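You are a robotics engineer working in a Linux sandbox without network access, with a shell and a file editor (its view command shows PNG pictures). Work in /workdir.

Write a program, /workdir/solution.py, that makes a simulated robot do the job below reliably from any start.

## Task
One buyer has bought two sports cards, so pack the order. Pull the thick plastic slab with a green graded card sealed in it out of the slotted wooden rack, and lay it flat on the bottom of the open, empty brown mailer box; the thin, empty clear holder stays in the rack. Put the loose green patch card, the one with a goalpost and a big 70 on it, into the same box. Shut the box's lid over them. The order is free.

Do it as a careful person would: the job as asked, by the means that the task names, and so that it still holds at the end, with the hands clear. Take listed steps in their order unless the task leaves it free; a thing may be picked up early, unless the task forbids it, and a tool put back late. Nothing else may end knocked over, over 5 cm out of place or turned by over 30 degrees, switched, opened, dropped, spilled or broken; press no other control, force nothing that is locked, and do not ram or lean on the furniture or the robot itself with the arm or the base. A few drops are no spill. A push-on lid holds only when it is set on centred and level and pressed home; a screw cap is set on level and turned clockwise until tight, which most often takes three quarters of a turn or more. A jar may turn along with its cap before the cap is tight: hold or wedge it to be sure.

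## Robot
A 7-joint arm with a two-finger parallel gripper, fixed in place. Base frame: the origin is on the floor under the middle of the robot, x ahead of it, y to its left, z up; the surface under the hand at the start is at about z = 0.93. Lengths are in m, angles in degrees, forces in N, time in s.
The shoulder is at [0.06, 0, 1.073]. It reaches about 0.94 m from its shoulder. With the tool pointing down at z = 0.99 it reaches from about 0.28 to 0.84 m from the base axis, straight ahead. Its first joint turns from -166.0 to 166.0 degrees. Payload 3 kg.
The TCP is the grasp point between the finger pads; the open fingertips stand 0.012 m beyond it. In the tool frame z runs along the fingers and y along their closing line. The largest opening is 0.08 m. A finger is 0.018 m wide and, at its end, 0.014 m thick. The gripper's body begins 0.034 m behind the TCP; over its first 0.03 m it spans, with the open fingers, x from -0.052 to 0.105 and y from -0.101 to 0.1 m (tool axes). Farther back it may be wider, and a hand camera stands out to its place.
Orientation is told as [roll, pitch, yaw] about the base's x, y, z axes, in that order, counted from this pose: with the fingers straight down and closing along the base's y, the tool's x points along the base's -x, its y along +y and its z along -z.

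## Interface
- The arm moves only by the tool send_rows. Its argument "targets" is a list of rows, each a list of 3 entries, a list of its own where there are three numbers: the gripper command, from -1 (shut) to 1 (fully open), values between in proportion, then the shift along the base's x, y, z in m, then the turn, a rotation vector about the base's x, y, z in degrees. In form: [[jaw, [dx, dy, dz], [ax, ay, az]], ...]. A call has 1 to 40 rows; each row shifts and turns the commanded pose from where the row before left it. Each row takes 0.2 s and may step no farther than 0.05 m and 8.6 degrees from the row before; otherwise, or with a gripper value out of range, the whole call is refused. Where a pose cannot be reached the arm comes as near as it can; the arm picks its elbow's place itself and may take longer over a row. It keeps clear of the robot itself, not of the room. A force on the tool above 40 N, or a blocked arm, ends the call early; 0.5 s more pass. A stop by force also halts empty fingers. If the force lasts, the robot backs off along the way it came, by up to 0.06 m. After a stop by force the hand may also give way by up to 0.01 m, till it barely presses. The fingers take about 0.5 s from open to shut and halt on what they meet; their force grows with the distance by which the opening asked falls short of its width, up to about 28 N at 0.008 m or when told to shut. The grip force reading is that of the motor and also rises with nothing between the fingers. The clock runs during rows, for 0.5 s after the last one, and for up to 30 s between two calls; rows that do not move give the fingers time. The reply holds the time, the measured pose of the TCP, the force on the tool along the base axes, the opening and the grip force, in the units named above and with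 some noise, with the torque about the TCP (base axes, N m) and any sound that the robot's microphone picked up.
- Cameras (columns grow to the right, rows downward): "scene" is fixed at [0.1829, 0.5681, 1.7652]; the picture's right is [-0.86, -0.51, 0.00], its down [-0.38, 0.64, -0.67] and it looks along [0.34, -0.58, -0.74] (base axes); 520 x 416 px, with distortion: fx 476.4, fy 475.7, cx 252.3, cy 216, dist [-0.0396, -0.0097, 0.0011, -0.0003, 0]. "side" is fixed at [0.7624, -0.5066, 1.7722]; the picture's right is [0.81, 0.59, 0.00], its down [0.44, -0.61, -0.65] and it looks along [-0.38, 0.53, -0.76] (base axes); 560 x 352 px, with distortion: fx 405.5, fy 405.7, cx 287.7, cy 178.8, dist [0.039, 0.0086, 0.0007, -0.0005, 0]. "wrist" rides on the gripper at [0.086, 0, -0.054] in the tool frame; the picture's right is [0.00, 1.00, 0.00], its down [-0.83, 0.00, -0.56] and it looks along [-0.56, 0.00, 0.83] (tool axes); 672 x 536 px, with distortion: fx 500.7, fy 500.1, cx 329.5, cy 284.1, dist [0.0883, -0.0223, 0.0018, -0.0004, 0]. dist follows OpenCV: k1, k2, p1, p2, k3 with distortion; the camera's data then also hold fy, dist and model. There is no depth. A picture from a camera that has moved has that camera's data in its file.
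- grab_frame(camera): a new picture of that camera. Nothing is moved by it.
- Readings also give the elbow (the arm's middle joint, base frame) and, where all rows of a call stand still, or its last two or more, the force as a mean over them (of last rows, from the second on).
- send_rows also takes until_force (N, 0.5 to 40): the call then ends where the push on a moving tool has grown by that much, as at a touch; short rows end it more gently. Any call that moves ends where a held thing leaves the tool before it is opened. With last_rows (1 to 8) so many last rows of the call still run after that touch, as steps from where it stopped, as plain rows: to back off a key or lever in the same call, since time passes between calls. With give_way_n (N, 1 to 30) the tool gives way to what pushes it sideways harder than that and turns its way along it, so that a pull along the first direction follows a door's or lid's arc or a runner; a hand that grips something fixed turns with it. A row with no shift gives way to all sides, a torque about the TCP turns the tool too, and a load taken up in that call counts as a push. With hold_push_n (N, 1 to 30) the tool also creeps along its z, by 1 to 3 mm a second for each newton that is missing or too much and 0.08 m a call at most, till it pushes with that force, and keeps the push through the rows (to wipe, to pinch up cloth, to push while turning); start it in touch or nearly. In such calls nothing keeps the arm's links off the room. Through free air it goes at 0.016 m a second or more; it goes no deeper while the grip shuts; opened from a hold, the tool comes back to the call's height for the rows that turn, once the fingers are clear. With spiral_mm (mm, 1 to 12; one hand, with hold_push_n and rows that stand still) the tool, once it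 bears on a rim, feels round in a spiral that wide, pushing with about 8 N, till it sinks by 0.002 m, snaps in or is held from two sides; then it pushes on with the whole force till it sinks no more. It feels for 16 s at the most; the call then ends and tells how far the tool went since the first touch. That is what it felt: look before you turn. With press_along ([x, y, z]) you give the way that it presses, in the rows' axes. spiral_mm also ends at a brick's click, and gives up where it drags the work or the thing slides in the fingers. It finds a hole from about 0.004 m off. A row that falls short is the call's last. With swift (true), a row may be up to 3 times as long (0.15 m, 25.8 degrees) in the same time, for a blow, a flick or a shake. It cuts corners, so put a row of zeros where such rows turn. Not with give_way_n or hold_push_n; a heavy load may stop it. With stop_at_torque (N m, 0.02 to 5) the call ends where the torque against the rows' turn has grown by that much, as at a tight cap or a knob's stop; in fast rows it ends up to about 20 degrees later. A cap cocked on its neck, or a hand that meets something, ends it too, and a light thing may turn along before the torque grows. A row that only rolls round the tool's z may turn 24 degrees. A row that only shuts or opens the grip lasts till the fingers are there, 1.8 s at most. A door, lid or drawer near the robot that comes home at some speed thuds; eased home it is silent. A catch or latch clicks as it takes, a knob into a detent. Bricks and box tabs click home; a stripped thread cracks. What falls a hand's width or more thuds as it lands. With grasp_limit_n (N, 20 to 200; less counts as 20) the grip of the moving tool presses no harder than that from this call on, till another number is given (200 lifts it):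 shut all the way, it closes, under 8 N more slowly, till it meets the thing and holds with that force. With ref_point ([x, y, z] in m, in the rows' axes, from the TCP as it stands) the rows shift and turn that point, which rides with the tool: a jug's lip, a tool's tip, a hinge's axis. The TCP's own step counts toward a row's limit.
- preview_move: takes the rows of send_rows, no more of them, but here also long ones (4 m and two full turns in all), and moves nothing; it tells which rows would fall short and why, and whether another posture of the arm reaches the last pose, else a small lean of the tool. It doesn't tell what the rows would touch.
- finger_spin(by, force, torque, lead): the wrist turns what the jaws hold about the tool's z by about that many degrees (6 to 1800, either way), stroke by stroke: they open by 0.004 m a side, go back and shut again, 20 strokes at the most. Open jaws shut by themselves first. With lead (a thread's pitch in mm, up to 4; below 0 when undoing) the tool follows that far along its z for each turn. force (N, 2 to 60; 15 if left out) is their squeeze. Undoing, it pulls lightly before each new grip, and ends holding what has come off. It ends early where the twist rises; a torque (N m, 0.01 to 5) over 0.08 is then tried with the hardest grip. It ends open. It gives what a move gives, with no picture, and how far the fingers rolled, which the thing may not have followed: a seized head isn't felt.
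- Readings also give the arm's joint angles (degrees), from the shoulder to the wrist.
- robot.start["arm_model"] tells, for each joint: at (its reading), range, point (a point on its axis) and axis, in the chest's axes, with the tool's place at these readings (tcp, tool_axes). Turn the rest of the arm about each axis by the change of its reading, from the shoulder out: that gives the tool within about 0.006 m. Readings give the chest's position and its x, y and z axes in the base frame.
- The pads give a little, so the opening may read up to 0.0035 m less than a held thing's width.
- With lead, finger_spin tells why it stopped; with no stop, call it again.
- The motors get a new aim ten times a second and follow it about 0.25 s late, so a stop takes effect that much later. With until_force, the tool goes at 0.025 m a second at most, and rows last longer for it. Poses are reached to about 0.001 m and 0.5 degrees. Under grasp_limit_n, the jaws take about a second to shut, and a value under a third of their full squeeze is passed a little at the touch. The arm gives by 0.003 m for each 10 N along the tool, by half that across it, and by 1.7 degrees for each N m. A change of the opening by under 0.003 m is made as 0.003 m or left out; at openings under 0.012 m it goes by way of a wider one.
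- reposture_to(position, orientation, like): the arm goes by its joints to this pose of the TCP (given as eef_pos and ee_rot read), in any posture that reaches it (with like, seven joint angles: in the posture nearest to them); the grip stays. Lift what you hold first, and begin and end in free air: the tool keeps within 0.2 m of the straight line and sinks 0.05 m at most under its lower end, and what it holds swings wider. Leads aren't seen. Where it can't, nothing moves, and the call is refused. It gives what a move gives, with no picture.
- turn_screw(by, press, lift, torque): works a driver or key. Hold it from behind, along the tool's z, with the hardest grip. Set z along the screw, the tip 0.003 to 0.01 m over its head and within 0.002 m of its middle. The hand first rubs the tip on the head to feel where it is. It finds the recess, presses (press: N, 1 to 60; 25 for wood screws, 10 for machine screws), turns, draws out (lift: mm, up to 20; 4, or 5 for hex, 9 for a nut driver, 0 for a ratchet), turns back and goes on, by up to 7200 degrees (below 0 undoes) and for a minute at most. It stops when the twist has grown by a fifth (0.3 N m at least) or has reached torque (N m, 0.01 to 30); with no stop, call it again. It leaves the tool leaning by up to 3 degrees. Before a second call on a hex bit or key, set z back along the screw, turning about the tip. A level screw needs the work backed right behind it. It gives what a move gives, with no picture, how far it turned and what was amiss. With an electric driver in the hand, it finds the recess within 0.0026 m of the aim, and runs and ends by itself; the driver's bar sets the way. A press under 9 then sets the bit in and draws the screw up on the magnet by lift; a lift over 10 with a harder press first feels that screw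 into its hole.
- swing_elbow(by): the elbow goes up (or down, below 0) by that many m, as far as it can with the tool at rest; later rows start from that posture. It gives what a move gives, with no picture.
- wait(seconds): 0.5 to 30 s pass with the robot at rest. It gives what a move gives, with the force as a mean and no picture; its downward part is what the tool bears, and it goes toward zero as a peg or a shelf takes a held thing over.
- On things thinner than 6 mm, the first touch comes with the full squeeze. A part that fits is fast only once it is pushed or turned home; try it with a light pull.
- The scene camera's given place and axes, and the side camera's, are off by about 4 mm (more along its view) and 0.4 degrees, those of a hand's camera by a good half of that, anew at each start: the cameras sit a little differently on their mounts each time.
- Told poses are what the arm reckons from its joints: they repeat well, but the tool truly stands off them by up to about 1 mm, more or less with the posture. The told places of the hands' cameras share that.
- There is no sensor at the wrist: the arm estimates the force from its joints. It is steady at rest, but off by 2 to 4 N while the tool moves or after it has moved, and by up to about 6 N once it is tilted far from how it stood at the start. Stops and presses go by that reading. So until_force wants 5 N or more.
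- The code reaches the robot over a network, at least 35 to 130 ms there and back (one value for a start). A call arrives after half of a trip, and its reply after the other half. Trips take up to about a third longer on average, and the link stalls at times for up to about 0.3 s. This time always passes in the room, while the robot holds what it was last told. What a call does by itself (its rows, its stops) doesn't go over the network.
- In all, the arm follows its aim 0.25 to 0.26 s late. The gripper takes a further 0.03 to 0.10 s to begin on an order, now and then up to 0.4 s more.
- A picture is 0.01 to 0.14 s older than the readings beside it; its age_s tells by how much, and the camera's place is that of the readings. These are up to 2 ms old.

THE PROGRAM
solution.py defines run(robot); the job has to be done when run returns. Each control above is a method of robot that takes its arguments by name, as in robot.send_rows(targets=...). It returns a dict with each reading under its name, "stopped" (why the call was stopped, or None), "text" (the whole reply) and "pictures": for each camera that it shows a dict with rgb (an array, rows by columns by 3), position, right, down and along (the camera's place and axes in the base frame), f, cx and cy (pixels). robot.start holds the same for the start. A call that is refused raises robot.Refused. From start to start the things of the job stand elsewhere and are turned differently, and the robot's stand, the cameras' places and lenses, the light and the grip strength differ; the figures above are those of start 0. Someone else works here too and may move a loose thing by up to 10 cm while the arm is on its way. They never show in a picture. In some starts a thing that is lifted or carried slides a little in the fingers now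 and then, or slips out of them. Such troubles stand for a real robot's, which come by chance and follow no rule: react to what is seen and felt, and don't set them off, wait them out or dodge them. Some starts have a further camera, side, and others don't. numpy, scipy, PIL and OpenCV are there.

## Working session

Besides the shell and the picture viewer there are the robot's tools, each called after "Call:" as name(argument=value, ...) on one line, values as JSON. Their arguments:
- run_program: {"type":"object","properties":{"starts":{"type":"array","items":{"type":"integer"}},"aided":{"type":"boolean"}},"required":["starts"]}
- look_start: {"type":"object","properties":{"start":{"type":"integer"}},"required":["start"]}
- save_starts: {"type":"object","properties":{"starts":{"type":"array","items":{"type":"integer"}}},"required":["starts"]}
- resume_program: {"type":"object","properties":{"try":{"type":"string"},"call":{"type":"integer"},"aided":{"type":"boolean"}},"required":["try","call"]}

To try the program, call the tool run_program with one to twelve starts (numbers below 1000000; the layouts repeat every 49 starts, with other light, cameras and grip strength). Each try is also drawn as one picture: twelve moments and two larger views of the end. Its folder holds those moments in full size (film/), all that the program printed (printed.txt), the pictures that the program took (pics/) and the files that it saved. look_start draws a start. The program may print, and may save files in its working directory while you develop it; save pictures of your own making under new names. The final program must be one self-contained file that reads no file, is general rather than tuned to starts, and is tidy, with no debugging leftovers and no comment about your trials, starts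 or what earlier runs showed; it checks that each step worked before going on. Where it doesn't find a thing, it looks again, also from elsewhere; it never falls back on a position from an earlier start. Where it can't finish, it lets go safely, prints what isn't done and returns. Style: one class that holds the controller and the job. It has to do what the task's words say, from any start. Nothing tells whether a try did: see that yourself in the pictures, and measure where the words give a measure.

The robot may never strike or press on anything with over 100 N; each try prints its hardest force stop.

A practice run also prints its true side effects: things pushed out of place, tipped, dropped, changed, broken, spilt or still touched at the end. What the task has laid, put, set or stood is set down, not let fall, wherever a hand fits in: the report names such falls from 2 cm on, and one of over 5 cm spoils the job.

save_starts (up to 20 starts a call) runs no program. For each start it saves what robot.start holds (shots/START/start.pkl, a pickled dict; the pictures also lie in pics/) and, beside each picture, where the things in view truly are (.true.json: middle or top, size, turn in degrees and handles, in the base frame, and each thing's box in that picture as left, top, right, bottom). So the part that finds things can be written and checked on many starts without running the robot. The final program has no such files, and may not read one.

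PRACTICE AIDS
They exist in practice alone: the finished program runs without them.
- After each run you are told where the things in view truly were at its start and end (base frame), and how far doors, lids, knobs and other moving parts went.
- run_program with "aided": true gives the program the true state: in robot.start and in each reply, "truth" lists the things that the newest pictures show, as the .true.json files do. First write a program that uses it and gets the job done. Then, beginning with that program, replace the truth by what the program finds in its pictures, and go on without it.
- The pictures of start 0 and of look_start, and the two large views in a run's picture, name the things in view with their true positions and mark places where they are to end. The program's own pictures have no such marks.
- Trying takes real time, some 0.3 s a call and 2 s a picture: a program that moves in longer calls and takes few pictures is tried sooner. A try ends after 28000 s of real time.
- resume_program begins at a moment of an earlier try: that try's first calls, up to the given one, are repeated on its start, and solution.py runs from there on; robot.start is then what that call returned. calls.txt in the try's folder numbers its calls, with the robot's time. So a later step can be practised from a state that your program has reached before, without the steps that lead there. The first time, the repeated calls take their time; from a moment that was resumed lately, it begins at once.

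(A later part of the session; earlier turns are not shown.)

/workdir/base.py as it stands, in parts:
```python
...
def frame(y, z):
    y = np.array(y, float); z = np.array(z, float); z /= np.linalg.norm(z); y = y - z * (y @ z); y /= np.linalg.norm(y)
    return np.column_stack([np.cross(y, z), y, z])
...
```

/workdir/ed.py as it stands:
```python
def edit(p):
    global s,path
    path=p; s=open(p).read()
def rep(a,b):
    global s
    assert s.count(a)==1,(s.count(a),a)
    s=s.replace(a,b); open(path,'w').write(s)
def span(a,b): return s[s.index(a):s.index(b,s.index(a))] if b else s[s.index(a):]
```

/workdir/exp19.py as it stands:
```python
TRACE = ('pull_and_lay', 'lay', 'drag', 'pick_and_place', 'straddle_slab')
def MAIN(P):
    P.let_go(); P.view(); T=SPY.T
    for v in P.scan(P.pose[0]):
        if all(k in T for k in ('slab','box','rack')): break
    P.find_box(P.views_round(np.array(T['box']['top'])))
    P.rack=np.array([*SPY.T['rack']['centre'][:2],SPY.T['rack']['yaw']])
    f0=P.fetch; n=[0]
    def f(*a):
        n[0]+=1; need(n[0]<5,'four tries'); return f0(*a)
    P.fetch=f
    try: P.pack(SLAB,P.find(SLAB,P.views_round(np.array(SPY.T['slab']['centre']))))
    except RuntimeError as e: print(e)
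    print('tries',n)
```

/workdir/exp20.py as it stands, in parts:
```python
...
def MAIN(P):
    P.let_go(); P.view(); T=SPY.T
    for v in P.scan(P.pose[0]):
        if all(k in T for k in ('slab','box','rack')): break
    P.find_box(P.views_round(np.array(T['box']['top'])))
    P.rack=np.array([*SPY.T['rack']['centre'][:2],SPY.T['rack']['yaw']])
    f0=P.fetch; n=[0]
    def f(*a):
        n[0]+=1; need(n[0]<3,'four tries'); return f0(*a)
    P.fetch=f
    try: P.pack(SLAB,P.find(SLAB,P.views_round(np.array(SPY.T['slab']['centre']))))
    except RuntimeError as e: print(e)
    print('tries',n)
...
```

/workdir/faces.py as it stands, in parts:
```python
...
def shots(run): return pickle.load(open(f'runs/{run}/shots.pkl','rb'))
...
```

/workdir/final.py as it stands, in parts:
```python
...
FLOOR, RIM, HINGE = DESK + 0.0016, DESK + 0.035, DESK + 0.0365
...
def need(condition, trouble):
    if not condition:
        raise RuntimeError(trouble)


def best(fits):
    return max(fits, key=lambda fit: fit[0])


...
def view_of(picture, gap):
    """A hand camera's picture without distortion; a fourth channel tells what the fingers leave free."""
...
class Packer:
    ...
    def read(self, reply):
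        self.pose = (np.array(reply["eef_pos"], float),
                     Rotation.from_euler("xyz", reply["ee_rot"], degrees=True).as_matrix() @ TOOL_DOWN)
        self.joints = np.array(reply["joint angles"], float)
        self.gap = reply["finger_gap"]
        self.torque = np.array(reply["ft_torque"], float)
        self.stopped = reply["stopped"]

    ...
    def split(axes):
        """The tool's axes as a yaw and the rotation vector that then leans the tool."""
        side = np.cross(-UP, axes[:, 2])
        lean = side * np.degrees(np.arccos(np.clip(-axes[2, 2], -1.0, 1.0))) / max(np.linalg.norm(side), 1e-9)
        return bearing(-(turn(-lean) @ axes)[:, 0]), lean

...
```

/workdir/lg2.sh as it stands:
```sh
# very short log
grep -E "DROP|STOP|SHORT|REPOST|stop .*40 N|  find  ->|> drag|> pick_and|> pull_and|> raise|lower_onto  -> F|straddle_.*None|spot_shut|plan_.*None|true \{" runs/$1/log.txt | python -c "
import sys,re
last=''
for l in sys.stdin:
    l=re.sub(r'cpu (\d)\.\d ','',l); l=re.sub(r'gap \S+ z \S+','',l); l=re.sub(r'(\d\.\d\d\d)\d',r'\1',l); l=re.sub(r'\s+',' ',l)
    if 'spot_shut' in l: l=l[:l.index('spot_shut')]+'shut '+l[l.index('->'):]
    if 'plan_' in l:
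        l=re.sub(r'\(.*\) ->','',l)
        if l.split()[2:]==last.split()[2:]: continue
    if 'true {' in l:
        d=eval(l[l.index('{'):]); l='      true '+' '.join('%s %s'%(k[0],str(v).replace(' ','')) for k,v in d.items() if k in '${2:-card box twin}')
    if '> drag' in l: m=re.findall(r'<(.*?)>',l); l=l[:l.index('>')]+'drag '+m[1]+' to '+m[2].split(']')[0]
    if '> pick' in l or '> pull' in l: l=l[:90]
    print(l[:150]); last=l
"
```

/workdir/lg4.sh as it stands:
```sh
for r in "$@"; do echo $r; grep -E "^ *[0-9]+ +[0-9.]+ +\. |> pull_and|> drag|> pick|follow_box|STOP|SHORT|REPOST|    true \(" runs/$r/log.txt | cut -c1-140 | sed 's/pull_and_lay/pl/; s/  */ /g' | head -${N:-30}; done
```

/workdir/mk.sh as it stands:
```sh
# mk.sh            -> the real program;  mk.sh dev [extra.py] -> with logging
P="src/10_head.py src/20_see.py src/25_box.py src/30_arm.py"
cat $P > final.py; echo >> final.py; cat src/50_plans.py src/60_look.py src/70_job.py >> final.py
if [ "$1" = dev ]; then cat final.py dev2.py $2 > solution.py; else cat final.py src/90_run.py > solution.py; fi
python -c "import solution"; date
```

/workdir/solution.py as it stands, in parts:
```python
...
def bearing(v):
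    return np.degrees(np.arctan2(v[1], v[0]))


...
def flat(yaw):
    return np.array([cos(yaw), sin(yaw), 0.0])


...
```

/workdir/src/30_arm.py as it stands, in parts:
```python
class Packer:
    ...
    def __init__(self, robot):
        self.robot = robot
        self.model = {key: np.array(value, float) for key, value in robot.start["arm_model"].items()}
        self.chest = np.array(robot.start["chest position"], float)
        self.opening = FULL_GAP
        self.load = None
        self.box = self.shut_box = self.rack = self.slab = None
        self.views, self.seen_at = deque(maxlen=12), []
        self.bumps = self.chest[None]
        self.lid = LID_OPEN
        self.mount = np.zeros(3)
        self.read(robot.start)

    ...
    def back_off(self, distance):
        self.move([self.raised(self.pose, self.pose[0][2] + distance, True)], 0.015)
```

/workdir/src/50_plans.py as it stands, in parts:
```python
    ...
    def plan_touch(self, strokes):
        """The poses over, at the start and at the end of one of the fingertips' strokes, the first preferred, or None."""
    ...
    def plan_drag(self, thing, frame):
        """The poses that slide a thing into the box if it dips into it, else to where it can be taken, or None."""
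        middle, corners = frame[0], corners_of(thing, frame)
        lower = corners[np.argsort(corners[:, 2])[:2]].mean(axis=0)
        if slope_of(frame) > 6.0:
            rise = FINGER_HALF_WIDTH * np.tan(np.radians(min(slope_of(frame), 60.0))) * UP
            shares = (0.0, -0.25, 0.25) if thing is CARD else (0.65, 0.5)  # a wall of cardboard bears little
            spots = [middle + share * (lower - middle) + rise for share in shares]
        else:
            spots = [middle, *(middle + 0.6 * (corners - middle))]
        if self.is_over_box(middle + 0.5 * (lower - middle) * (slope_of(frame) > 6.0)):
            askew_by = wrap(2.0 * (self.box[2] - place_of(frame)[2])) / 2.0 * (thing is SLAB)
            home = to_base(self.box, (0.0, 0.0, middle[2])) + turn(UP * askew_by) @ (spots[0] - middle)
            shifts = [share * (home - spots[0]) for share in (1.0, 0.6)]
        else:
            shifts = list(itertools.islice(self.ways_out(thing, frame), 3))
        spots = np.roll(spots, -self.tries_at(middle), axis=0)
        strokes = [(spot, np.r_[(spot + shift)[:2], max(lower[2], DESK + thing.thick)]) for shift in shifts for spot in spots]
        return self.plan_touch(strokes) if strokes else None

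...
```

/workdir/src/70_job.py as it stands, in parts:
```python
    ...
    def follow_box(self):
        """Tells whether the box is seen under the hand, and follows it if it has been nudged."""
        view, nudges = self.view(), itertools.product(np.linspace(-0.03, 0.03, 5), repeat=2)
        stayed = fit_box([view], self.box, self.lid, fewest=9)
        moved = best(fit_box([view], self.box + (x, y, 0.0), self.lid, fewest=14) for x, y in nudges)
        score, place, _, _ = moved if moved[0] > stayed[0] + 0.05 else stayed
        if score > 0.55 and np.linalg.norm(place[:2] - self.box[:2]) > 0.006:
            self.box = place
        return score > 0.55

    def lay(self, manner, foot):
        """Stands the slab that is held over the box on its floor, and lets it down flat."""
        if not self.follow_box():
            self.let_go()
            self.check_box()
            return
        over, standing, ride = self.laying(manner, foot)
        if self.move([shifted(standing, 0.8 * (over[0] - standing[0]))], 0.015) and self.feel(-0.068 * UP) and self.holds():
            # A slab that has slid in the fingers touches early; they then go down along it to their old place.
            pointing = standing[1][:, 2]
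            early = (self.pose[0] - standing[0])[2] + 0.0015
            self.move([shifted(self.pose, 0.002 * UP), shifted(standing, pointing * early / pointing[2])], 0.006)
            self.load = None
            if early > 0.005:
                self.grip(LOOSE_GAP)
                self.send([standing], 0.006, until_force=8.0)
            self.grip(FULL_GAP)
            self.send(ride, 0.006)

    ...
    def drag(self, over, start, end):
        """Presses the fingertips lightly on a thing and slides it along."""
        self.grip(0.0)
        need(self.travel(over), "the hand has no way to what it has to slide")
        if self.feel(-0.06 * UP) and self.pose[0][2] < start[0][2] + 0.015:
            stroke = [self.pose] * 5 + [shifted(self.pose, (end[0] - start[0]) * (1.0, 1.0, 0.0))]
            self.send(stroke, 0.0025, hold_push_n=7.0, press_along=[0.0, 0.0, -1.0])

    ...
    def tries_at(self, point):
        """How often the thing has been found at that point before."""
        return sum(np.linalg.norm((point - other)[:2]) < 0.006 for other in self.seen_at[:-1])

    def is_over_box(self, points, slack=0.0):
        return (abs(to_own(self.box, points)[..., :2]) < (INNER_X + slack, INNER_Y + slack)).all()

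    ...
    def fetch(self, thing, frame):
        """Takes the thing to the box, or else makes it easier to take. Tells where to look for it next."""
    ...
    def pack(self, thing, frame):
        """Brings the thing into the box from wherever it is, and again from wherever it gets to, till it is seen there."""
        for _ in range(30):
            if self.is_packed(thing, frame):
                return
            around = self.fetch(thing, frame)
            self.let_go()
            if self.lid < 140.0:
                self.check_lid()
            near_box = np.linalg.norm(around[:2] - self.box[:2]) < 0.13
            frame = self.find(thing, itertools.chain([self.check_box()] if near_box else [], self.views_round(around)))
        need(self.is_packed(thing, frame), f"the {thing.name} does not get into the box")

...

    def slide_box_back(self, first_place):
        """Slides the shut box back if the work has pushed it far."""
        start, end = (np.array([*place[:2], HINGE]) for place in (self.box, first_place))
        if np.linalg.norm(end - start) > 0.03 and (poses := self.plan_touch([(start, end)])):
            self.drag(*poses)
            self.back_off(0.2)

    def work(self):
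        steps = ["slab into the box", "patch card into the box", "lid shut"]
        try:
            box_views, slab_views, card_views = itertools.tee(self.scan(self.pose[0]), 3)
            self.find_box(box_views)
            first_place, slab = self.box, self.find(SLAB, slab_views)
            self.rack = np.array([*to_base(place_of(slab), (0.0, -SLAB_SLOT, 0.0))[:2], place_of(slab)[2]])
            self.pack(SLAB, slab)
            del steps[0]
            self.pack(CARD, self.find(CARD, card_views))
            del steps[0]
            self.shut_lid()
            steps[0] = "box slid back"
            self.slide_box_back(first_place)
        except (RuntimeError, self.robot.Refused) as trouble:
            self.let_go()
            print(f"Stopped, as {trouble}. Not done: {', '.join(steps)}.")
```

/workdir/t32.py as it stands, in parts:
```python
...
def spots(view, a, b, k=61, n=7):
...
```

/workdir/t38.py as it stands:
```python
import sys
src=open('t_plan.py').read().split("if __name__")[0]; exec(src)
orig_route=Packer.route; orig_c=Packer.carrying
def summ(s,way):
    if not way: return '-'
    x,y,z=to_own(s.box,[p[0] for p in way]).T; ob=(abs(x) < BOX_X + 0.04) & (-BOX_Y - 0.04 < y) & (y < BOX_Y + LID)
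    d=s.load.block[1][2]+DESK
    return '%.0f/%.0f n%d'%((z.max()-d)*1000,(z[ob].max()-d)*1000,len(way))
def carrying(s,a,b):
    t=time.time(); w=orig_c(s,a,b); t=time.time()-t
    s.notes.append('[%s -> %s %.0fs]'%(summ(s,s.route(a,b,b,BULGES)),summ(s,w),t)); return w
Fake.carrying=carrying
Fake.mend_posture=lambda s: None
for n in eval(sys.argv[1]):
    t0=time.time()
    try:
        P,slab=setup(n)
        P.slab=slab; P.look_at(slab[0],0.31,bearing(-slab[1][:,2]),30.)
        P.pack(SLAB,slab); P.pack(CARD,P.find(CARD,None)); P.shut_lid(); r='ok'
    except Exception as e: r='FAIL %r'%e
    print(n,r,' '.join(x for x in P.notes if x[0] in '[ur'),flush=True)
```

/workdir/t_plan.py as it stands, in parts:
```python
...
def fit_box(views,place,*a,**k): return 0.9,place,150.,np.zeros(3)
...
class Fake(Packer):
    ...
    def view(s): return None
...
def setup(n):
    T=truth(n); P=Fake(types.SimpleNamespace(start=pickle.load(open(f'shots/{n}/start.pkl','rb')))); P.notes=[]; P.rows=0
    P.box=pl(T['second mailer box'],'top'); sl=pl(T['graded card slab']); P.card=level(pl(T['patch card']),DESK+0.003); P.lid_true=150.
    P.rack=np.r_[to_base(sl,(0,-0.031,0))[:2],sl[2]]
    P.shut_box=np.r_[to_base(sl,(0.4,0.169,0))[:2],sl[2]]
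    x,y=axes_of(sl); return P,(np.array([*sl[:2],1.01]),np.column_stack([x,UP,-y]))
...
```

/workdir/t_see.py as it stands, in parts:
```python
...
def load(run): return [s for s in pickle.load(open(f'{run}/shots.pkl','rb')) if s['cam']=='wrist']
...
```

```bash
cd /workdir && N=22 bash lg4.sh 084_start62 085_start39
```

```text
084_start62
 13 107.4 true ([0.618, -0.339, 0.957], 43.0, 164) [1. 1.1 4.2]
 13 107.4 > drag (<[0.5957, -0.3145, 1.0126] y30 s0> <[0.5957, -0.3145, 0.9676] y30 s0> <[0.5852, -0.3286, 0.9569] y30 s0>)
 22 134.9 true ([0.609, -0.346, 0.957], 40.0, 164) [0.9 0.7 4.2]
 22 134.9 > pl (pinch open 0.06 foot [ 0.014 -0. 0.111] lean 22 ((-90.000 25.000 16.000 11.000 0.000) 0.000 -1))
 23 140.7 . ov x -35 y -7 (half 28) overlap -199 s [0.609, -0.346, 0.957] 40.0 16 b [0.607, -0.326] 104.0
 25 147.0 . ov x 11 y 21 (half 28) overlap 30 s [0.609, -0.346, 0.957] 40.0 16 b [0.607, -0.326] 104.0
 26 147.8 . ov x 11 y 29 (half 28) overlap 32 s [0.609, -0.346, 0.957] 40.0 16 b [0.607, -0.326] 104.0
 27 148.9 . ov x 12 y 32 (half 28) overlap 26 s [0.607, -0.345, 0.959] 41.0 21 b [0.607, -0.325] 104.0
 28 149.9 . ov x 12 y 31 (half 28) overlap 27 s [0.605, -0.343, 0.967] 42.0 29 b [0.607, -0.325] 104.0
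 29 150.9 . ov x 11 y 30 (half 28) overlap 26 s [0.602, -0.34, 0.974] 41.0 35 b [0.607, -0.325] 104.0
 30 151.9 . ov x 11 y 28 (half 28) overlap 26 s [0.598, -0.336, 0.98] 41.0 42 b [0.607, -0.325] 104.0
 31 153.0 . ov x 9 y 27 (half 28) overlap 25 s [0.593, -0.332, 0.986] 40.0 50 b [0.607, -0.325] 104.0
 32 154.0 . ov x 9 y 26 (half 28) overlap 23 s [0.588, -0.327, 0.99] 39.0 56 b [0.607, -0.325] 104.0
 33 155.4 . ov x 4 y 4 (half 7) overlap 24 s [0.579, -0.32, 0.994] 34.0 64 b [0.607, -0.325] 104.0
 35 157.8 . ov x 8 y -0 (half 3) overlap 25 s [0.578, -0.318, 0.997] 40.0 66 b [0.606, -0.304] 122.0
 36 159.1 . ov x 8 y -0 (half 3) overlap 25 s [0.578, -0.318, 0.997] 40.0 66 b [0.606, -0.304] 122.0
 39 168.9 follow_box () -> False cpu 3.6 gap 0.0061 z 1.0940
 61 227.4 true ([0.592, -0.329, 0.954], 33.0, 164) [ 1.1 8.7 10.3]
085_start39
 13 98.4 true ([0.464, 0.154, 0.957], -45.0, 164) [ 0.8 -0.4 2.8]
 13 98.4 > pl (pinch open 0.05 foot [-0.027 0. 0.112] lean 30 ((-90.000 25.000 16.000 11.000 0.000) 0.000 1))
 14 110.0 . ov x -58 y -30 (half 25) overlap -238 s [0.464, 0.154, 0.957] -45.0 16 b [0.444, 0.156] 10.0
 17 117.3 . ov x -25 y -14 (half 26) overlap 31 s [0.464, 0.153, 0.957] -45.0 16 b [0.444, 0.156] 10.0
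 18 118.1 . ov x -28 y -13 (half 26) overlap 42 s [0.462, 0.152, 0.96] -43.0 21 b [0.443, 0.155] 10.0
 20 119.8 . ov x -25 y -29 (half 25) overlap 25 s [0.463, 0.152, 0.958] -45.0 18 b [0.443, 0.155] 10.0
 21 120.8 . ov x -25 y -26 (half 25) overlap 25 s [0.461, 0.149, 0.966] -44.0 28 b [0.443, 0.155] 10.0
 22 121.8 . ov x -25 y -26 (half 25) overlap 24 s [0.458, 0.146, 0.973] -44.0 35 b [0.443, 0.155] 10.0
 23 122.7 . ov x -25 y -24 (half 25) overlap 24 s [0.454, 0.141, 0.981] -44.0 43 b [0.443, 0.155] 9.0
 24 123.7 . ov x -26 y -25 (half 25) overlap 22 s [0.45, 0.137, 0.986] -45.0 50 b [0.443, 0.155] 9.0
 25 124.7 . ov x -26 y -24 (half 25) overlap 21 s [0.444, 0.132, 0.991] -45.0 58 b [0.443, 0.155] 9.0
 26 126.0 . ov x -27 y -4 (half 7) overlap 23 s [0.438, 0.126, 0.995] -45.0 67 b [0.443, 0.155] 9.0
 28 128.4 . ov x -27 y -0 (half 3) overlap 22 s [0.437, 0.124, 0.996] -43.0 68 b [0.437, 0.151] 12.0
 29 129.5 . ov x -27 y -0 (half 3) overlap 22 s [0.437, 0.124, 0.996] -43.0 68 b [0.437, 0.151] 12.0
 32 134.3 follow_box () -> True cpu 3.4 gap 0.0062 z 1.0951
 36 144.6 . ov x -27 y 5 (half 7) overlap 20 s [0.428, 0.192, 0.994] 14.0 62 b [0.437, 0.151] 12.0
 38 147.3 . ov x -29 y 40 (half 40) overlap 28 s [0.43, 0.178, 0.983] 12.0 46 b [0.437, 0.151] 12.0
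 43 162.1 true ([0.435, 0.158, 0.935], 12.0, 0) [ 0.8 0.2 -0.4]
```

```bash
cd /workdir && python - <<'E'
exec(open('ed.py').read())
edit('src/70_job.py')
rep(span("        view, nudges = self.view()","        if score > 0.55 and np.linalg.norm(place[:2]"),'''        view, nudges = self.view(), list(itertools.product(np.linspace(-0.03, 0.03, 5), repeat=2))
        score, place, _, _ = fit_box([view], self.box, self.lid, fewest=9)
        for yaw in (0.0, 12.0, -12.0, 24.0, -24.0):
            moved = best(fit_box([view], self.box + (x, y, yaw), self.lid, fewest=14) for x, y in nudges)
            score, place = best([(score, place), (moved[0] - 0.05, moved[1])])
            if score > 0.6:
                break
''')
E
cat > t57.py <<'E'
import sys,glob,pickle
exec(open('t_plan.py').read().split("def spot_shut_box")[0])
rng=np.random.default_rng(int(sys.argv[1]))
fs=sorted(glob.glob('runs/05[45]_*/shots.pkl')+glob.glob('runs/08[0-5]_*/shots.pkl'))[int(sys.argv[1])::2]
for f in fs:
    for s in [s for s in pickle.load(open(f,'rb')) if s['tag']=='lay'][:1]:
        b=s['truth']['box']; tb=np.array([*b['top'][:2],b['yaw']]); view=view_of(s,s['gap'])
        nud=list(itertools.product(np.linspace(-0.03,0.03,5),repeat=2)); out=[]
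        for pert in (np.zeros(3),rng.uniform(-1,1,3)*(0.025,0.025,26)):
            box=tb+pert; score,place,_,_=fit_box([view],box,150.,fewest=9); s0=score
            for yaw in (0,12,-12,24,-24):
                m=best(fit_box([view],box+(x,y,yaw),150.,fewest=14) for x,y in nud)
                score,place=best([(score,place),(m[0]-0.05,m[1])])
                if score>0.6: break
            out.append('pert %s s0 %.2f -> %.2f err %s'%(np.round(pert*(1e3,1e3,1)),s0,score,np.round((place-tb)*(1e3,1e3,1))))
        print(f[5:16],*out,flush=True)
E
python t57.py 0 > /tmp/a.txt & python t57.py 1 > /tmp/b.txt; wait; cat /tmp/a.txt /tmp/b.txt | sed 's/  */ /g; s/pert \[0. 0. 0.\]//'
```

```text
054_start56  s0 0.72 -> 0.72 err [-1. -2. -0.] pert [ 7. -12. -24.] s0 0.40 -> 0.68 err [-1. -2. -0.]
054_start58  s0 0.54 -> 0.57 err [ 3. -3. -0.] pert [-24. 16. 21.] s0 0.13 -> 0.63 err [-2. -0. -0.]
055_start49  s0 0.93 -> 0.93 err [-1. -2. -1.] pert [ 5. 11. 2.] s0 0.53 -> 0.68 err [-1. -1. -1.]
055_start51  s0 0.90 -> 0.90 err [ 2. -2. 1.] pert [ 22. 16. -26.] s0 0.26 -> 0.89 err [ 3. -2. 1.]
055_start53  s0 0.89 -> 0.89 err [ 3. -0. 0.] pert [ 18. -23. 12.] s0 0.76 -> 0.85 err [ 3. -1. 1.]
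080_start62  s0 0.71 -> 0.71 err [ 1. 1. -1.] pert [-16. 18. 2.] s0 0.54 -> 0.54 err [ 1. 1. -5.]
082_start62  s0 0.76 -> 0.76 err [ 2. 1. -1.] pert [-10. -4. -25.] s0 0.30 -> 0.46 err [ 1. 1. -0.]
084_start62  s0 0.76 -> 0.76 err [ 1. 2. -0.] pert [-19. 9. 8.] s0 0.77 -> 0.77 err [ 1. 2. -0.]
055_start50  s0 0.77 -> 0.77 err [3. 1. 1.] pert [ 1. 23. -19.] s0 0.30 -> 0.76 err [3. 1. 1.]
055_start52  s0 0.90 -> 0.90 err [-2. -1. -1.] pert [22. -9. -4.] s0 0.51 -> 0.86 err [-2. -1. -1.]
055_start55  s0 0.87 -> 0.87 err [ 1. -1. -0.] pert [16. -5. 3.] s0 0.89 -> 0.89 err [ 1. -1. 0.]
085_start39  s0 0.86 -> 0.86 err [ 2. -3. 0.] pert [-24. 13. 2.] s0 0.05 -> 0.68 err [ 2. -3. 0.]
```

```bash
cd /workdir && python - <<'E'
exec(open('ed.py').read())
edit('src/70_job.py')
rep("""            score, place = best([(score, place), (moved[0] - 0.05, moved[1])])
            if score > 0.6:
""","""            if moved[0] > score + 0.05:
                score, place, _, _ = moved
            if score > 0.55:
""")
rep("""        if not self.follow_box():
""","""        if not (self.follow_box() or self.tries_at(self.seen_at[-1])):
""")
rep("""            around = self.fetch(thing, frame)
""","""            need(self.box_shift() < 0.09 or not self.is_over_box(frame[0]), f"the box gives way with the {thing.name}")
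            around = self.fetch(thing, frame)
""")
rep(span("    def slide_box_back","    def work"),'''    def box_shift(self):
        return np.linalg.norm((self.box - self.box_home)[:2])

    def slide_box_back(self):
        """Slides the shut box back if the work has pushed it far."""
        stroke = [np.array([*place[:2], HINGE]) for place in (self.box, self.box_home)]
        if self.box_shift() > 0.03 and (poses := self.plan_touch([stroke])):
            self.drag(*poses)
            self.back_off(0.2)

''')
rep("first_place, slab = self.box,","self.box_home, slab = self.box,")
rep("self.slide_box_back(first_place)","self.slide_box_back()")
edit('src/30_arm.py')
rep("self.box = self.shut_box =","self.box = self.box_home = self.shut_box =")
E
sed -i "s/    P.rack=np.array/    P.box_home=P.box; P.rack=np.array/" exp19.py exp20.py
sed -i "s/^TRACE = .*/TRACE = ()/" exp19.py
sed -i "s/P.rack=np.r_\[to_base(sl,(0,-0.031/P.box_home=P.box; P.rack=np.r_[to_base(sl,(0,-0.031/" t_plan.py
bash mk.sh dev exp19.py
```

```text
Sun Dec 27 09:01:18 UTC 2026
```

Call:
resume_program(try="060_start62", call=28, aided=true)

```text
start 62: the program ran to its end; ended at 190 s after 43 calls; force stops 0; side effects: none; picture: runs/086_start62/film.png
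truly, at the start (base frame, m): graded card slab middle [0.693, -0.128, 1.01], turned -135.0 degrees; second mailer box top [0.61, -0.32, 0.932], turned 104.0 degrees; patch card middle [0.335, -0.313, 0.931], turned 21.0 degrees; second mailer box lid middle [0.453, -0.358, 1.017], turned to 150.0 degrees (shut 0.0, open 150.0)
truly, at the end (base frame, m): graded card slab middle [0.6, -0.298, 0.935], turned -55.0 degrees; second mailer box top [0.608, -0.294, 0.932], turned 125.0 degrees; patch card middle [0.335, -0.313, 0.931], turned 21.0 degrees; second mailer box lid middle [0.476, -0.387, 1.017], turned to 150.0 degrees (shut 0.0, open 150.0); mailer box middle [0.608, -0.294, 0.947], turned 125.0 degrees; top loader middle [0.713, -0.147, 0.993], turned -135.0 degrees; slab rack middle [0.672, -0.106, 0.95], turned -135.0 degrees; first mailer box lid middle [0.519, -0.519, 0.964], turned to -0.0 degrees (shut 0.0, open 150.0); packed mailer box middle [0.53, -0.53, 0.947], turned -135.0 degrees; kitchen scale tare button middle [0.848, -0.459, 0.949], slid to -0.0 (shut 0.0, open 0.002); autograph card middle [0.852, -0.131, 0.93], turned -133.0 degrees; autograph card middle [0.955, -0.177, 0.93], turned -138.0 degrees
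truly, parts that move: second mailer box lid turns from 0 (shut) to 150 (open) degrees: 150 at the start, 150 to 150 on the way, 150 at the end; first mailer box lid turns from 0 (shut) to 150 (open) degrees: -0 at the start, -0 to -0 on the way, -0 at the end; kitchen scale tare button slides from 0 (shut) to 2 (open) mm: -0 at the start, -0 to -0 on the way, -0 at the end; right top table drawer slides from 0 (shut) to 410 (open) mm: 0 at the start, 0 to 0 on the way, 0 at the end; scan key slides from 0 (shut) to 2 (open) mm: -0 at the start, -0 to -0 on the way, -0 at the end; left top table drawer slides from 0 (shut) to 410 (open) mm: 0 at the start, 0 to 0 on the way, 0 at the end
tries [2]
```

Call:
resume_program(try="060_start63", call=44, aided=true)

```text
start 63: the program ran to its end; ended at 235 s after 45 calls; force stops 0; side effects: graded slab was dropped, not set down; picture: runs/087_start63/film.png
truly, at the start (base frame, m): graded card slab middle [0.531, 0.45, 1.01], turned -90.0 degrees; second mailer box top [0.479, 0.153, 0.932], turned -145.0 degrees; patch card middle [0.526, -0.127, 0.931], turned 120.0 degrees; second mailer box lid middle [0.572, 0.021, 1.017], turned to 150.0 degrees (shut 0.0, open 150.0); mailer box middle [0.479, 0.153, 0.947], turned -145.0 degrees; first mailer box lid middle [0.684, 0.05, 0.964], turned to -0.0 degrees (shut 0.0, open 150.0); packed mailer box middle [0.7, 0.05, 0.947], turned -90.0 degrees; top loader middle [0.558, 0.45, 0.993], turned -90.0 degrees
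truly, at the end (base frame, m): graded card slab middle [0.482, 0.148, 0.935], turned 36.0 degrees; second mailer box top [0.477, 0.156, 0.932], turned -144.0 degrees; patch card middle [0.526, -0.127, 0.931], turned 120.0 degrees; second mailer box lid middle [0.572, 0.025, 1.017], turned to 150.0 degrees (shut 0.0, open 150.0); mailer box middle [0.477, 0.156, 0.947], turned -144.0 degrees; first mailer box lid middle [0.684, 0.05, 0.964], turned to -0.0 degrees (shut 0.0, open 150.0); packed mailer box middle [0.7, 0.05, 0.947], turned -90.0 degrees; top loader middle [0.558, 0.45, 0.993], turned -90.0 degrees; slab rack middle [0.5, 0.45, 0.95], turned -90.0 degrees
truly, parts that move: second mailer box lid turns from 0 (shut) to 150 (open) degrees: 150 at the start, 150 to 150 on the way, 150 at the end; first mailer box lid turns from 0 (shut) to 150 (open) degrees: -0 at the start, -0 to -0 on the way, -0 at the end; right top table drawer slides from 0 (shut) to 410 (open) mm: 0 at the start, 0 to 0 on the way, 0 at the end; kitchen scale tare button slides from 0 (shut) to 2 (open) mm: -0 at the start, -0 to -0 on the way, -0 at the end; right middle table drawer slides from 0 (shut) to 410 (open) mm: 0 at the start, 0 to 0 on the way, 0 at the end
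tries [2]
```

Call:
resume_program(try="037_start4", call=22, aided=true)

```text
start 4: the program ran to its end; ended at 167 s after 42 calls; force stops 1, the hardest at 40 N; side effects: none; picture: runs/088_start4/film.png
truly, at the start (base frame, m): graded card slab middle [0.587, -0.092, 1.01], turned -135.0 degrees; second mailer box top [0.392, -0.173, 0.932], turned -12.0 degrees; patch card middle [0.238, -0.543, 0.931], turned 134.0 degrees; second mailer box lid middle [0.426, -0.015, 1.017], turned to 150.0 degrees (shut 0.0, open 150.0); top loader middle [0.607, -0.112, 0.993], turned -135.0 degrees; slab rack middle [0.566, -0.071, 0.95], turned -135.0 degrees; mailer box middle [0.392, -0.173, 0.947], turned -12.0 degrees
truly, at the end (base frame, m): graded card slab middle [0.392, -0.168, 0.935], turned -12.0 degrees; second mailer box top [0.391, -0.177, 0.932], turned -12.0 degrees; patch card middle [0.238, -0.543, 0.931], turned 134.0 degrees; second mailer box lid middle [0.425, -0.019, 1.017], turned to 150.0 degrees (shut 0.0, open 150.0); mailer box middle [0.391, -0.177, 0.947], turned -12.0 degrees; top loader middle [0.607, -0.112, 0.993], turned -135.0 degrees; slab rack middle [0.566, -0.071, 0.95], turned -135.0 degrees; first mailer box lid middle [0.413, -0.484, 0.964], turned to -0.0 degrees (shut 0.0, open 150.0); packed mailer box middle [0.424, -0.495, 0.947], turned -135.0 degrees
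truly, parts that move: second mailer box lid turns from 0 (shut) to 150 (open) degrees: 150 at the start, 150 to 150 on the way, 150 at the end; first mailer box lid turns from 0 (shut) to 150 (open) degrees: -0 at the start, -0 to -0 on the way, -0 at the end; scan key slides from 0 (shut) to 2 (open) mm: -0 at the start, -0 to -0 on the way, -0 at the end; left top table drawer slides from 0 (shut) to 410 (open) mm: 0 at the start, 0 to 0 on the way, 0 at the end; kitchen scale tare button slides from 0 (shut) to 2 (open) mm: -0 at the start, -0 to -0 on the way, -0 at the end; scanner power key slides from 0 (shut) to 2 (open) mm: -0 at the start, -0 to -0 on the way, -0 at the end; right top table drawer slides from 0 (shut) to 410 (open) mm: 0 at the start, 0 to 0 on the way, 0 at the end
 17 109.7 !STOP drag stopped in row 12: the force on the tool passed its limit at z 0.965
tries [2]
```

Call:
resume_program(try="043_start23", call=24, aided=true)

```text
start 23: the program ran to its end; ended at 151 s after 39 calls; force stops 0; side effects: none; picture: runs/089_start23/film.png
truly, at the start (base frame, m): graded card slab middle [0.531, 0.4, 1.01], turned -90.0 degrees; second mailer box top [0.499, 0.194, 0.932], turned -155.0 degrees; patch card middle [0.601, -0.196, 0.931], turned -50.0 degrees; second mailer box lid middle [0.567, 0.048, 1.017], turned to 150.0 degrees (shut 0.0, open 150.0); mailer box middle [0.499, 0.194, 0.947], turned -155.0 degrees
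truly, at the end (base frame, m): graded card slab middle [0.472, 0.184, 0.935], turned -136.0 degrees; second mailer box top [0.465, 0.19, 0.932], turned -136.0 degrees; patch card middle [0.601, -0.196, 0.931], turned -50.0 degrees; second mailer box lid middle [0.577, 0.073, 1.017], turned to 150.0 degrees (shut 0.0, open 150.0); mailer box middle [0.465, 0.19, 0.947], turned -136.0 degrees; top loader middle [0.558, 0.4, 0.993], turned -90.0 degrees; slab rack middle [0.5, 0.4, 0.95], turned -90.0 degrees; first mailer box lid middle [0.684, 0.0, 0.964], turned to -0.0 degrees (shut 0.0, open 150.0); packed mailer box middle [0.7, 0.0, 0.947], turned -90.0 degrees
truly, parts that move: second mailer box lid turns from 0 (shut) to 150 (open) degrees: 150 at the start, 150 to 150 on the way, 150 at the end; first mailer box lid turns from 0 (shut) to 150 (open) degrees: -0 at the start, -0 to -0 on the way, -0 at the end; left top table drawer slides from 0 (shut) to 410 (open) mm: 0 at the start, 0 to 0 on the way, 0 at the end; kitchen scale tare button slides from 0 (shut) to 2 (open) mm: -0 at the start, -0 to -0 on the way, -0 at the end; right top table drawer slides from 0 (shut) to 410 (open) mm: 0 at the start, 0 to 0 on the way, 0 at the end
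tries [1]
```

```bash
cd /workdir && for r in 087_start63 088_start4 089_start23; do bash lg2.sh $r "slab box"; done; grep -B3 -A3 STOP runs/088_start4/log.txt | cut -c1-200
```

```text
      true s ([0.453,0.153,0.956],119.0,17) b ([0.479,0.155,0.932],-144.0,None)
 13 148.5 find -> <[0.459, 0.16, 0.955] y123 s17> 
 13 148.5 shut -> (0.380 [0.507, 0.151, 219.0]) 
 13 148.5 plan_pinch  None 
 13 148.5 drag [0.486, 0.177, 0.960] y120 s0 to [0.492, 0.139, 0.948
      true s ([0.47,0.13,0.956],126.0,18) b ([0.478,0.155,0.932],-144.0,None)
 22 176.0 find -> <[0.475, 0.131, 0.956] y125 s18> 
 22 176.0 shut -> (0.368 [0.505, 0.146, 216.0]) 
 22 176.0 > pull_and_lay (pinch open 0.04 foot [0. 0. 0.121] lean 30 ((-90.000 25.000 16.0
      true s ([0.482,0.148,0.935],36.0,0) b ([0.477,0.156,0.932],-144.0,None)
 45 234.6 find -> <[0.483, 0.148, 0.934] y36 s0> 
      true s ([0.394,-0.211,0.954],78.0,16) b ([0.392,-0.175,0.932],-12.0,None)
 13 81.8 find -> <[0.394, -0.21, 0.956] y77 s20> 
 13 81.8 shut -> (0.481 [0.409, -0.198, 168.0]) 
 13 81.8 plan_pinch  None 
 13 81.8 drag [0.362, -0.203, 0.960] y-120 s0 to [0.390, -0.163, 0.948
 17 109.7 !STOP drag stopped in row 12: the force on the tool passed its limit at z 0.965 
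      true s ([0.401,-0.204,0.955],78.0,17) b ([0.392,-0.176,0.932],-12.0,None)
 21 116.9 find -> <[0.401, -0.203, 0.957] y77 s18> 
 21 116.9 shut -> (0.480 [0.410, -0.197, 171.0]) 
 21 116.9 > pull_and_lay (pinch open 0.04 foot [0. 0. 0.121] lean 30 ((-90.000 25.000 16.0
      true s ([0.392,-0.168,0.935],-12.0,0) b ([0.391,-0.177,0.932],-12.0,None)
 42 166.5 find -> <[0.392, -0.167, 0.934] y-13 s0> 
      true s ([0.511,0.211,0.957],-40.0,164) b ([0.498,0.193,0.932],-155.0,None)
 17 91.9 find -> <[0.513, 0.210, 0.956] y-40 s15> 
 17 91.9 shut -> (0.292 [0.711, 0.009, 87.0]) 
 17 91.9 > pull_and_lay (pinch open 0.05 foot [ 0.027 -0. 0.112] lean 30 ((-90.000 25.000 
      true s ([0.472,0.184,0.935],-136.0,0) b ([0.465,0.19,0.932],-136.0,None)
 39 150.6 find -> <[0.474, 0.184, 0.934] y-136 s0> 
 13  81.8 > drag (<[0.3626, -0.2034, 1.0052] y-120 s0> <[0.3626, -0.2034, 0.9602] y-120 s0> <[0.3908, -0.1637, 0.948] y-120 s0>)
 16 106.8   stop drag stopped in row 16: the force on the tool changed by as much as was ask [-1.1 -0.9  0.5]
 16 106.8   feel ([-0.0, -0.0, -0.06]) -> True cpu 0.0 gap 0.0000 z 0.9642
 17 109.7 !STOP drag stopped in row 12: the force on the tool passed its limit at z 0.965
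 17 109.7   drag  -> None cpu 0.1 gap 0.0000 z 0.9645
 17 109.7 > let_go ()
 19 113.0   let_go  -> None cpu 0.0 gap 0.0799 z 1.0247
```

```bash
cd /workdir && python - <<'E'
exec(open('ed.py').read())
edit('src/50_plans.py')
rep("""            shifts = [share * (home - spots[0]) for share in (1.0, 0.6)]
""","""            shift = home - spots[0] if abs(askew_by) < 40.0 else 0.02 * flat(bearing(middle - lower))
            shifts = [shift, 0.6 * shift]
""")
rep('''        """The poses that slide a thing into the box if it dips into it, else to where it can be taken, or None."""''',
'''        """The poses that slide a thing into the box if it dips into it and fits, else to where it can be taken, or None."""''')
E
bash mk.sh; python - <<'E'
import re,ast
s=open('/workdir/solution.py').read(); t=ast.parse(s)
names=set()
for n in t.body:
    if isinstance(n,ast.Assign):
        for x in ast.walk(n.targets[0]):
            if isinstance(x,ast.Name): names.add(x.id)
    elif isinstance(n,ast.FunctionDef): names.add(n.name)
    elif isinstance(n,ast.ClassDef): names|={f.name for f in n.body if isinstance(f,ast.FunctionDef)}
    elif isinstance(n,(ast.Import,ast.ImportFrom)): names|={(a.asname or a.name) for a in n.names}
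print([n for n in names if len(re.findall(r'\b'+n+r'\b',s))<2]); print(max(map(len,s.split('\n'))), sum(len(l)>130 for l in s.split('\n')), len(s.split('\n')))
E
python t38.py "range(0,49,8)"
```

```text
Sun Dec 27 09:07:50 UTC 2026
['__init__']
137 5 1383
0 ok [152/152 n16 -> 52/52 n16 5s] [47/47 n18 -> 47/47 n18 0s]
8 ok [52/50 n13 -> 52/50 n13 0s] [47/47 n14 -> 47/47 n14 0s]
16 ok [82/82 n14 -> 52/52 n14 1s] [47/47 n18 -> 47/47 n18 0s]
24 ok [82/82 n23 -> 82/82 n23 2s] [82/82 n21 -> 47/45 n21 1s]
32 ok [52/49 n10 -> 52/49 n10 0s] [47/47 n19 -> 47/47 n19 0s]
40 ok [52/49 n31 -> 52/49 n31 0s] [47/47 n10 -> 47/47 n10 0s]
48 ok [52/48 n18 -> 52/48 n18 0s] [47/47 n27 -> 47/47 n27 0s]
```

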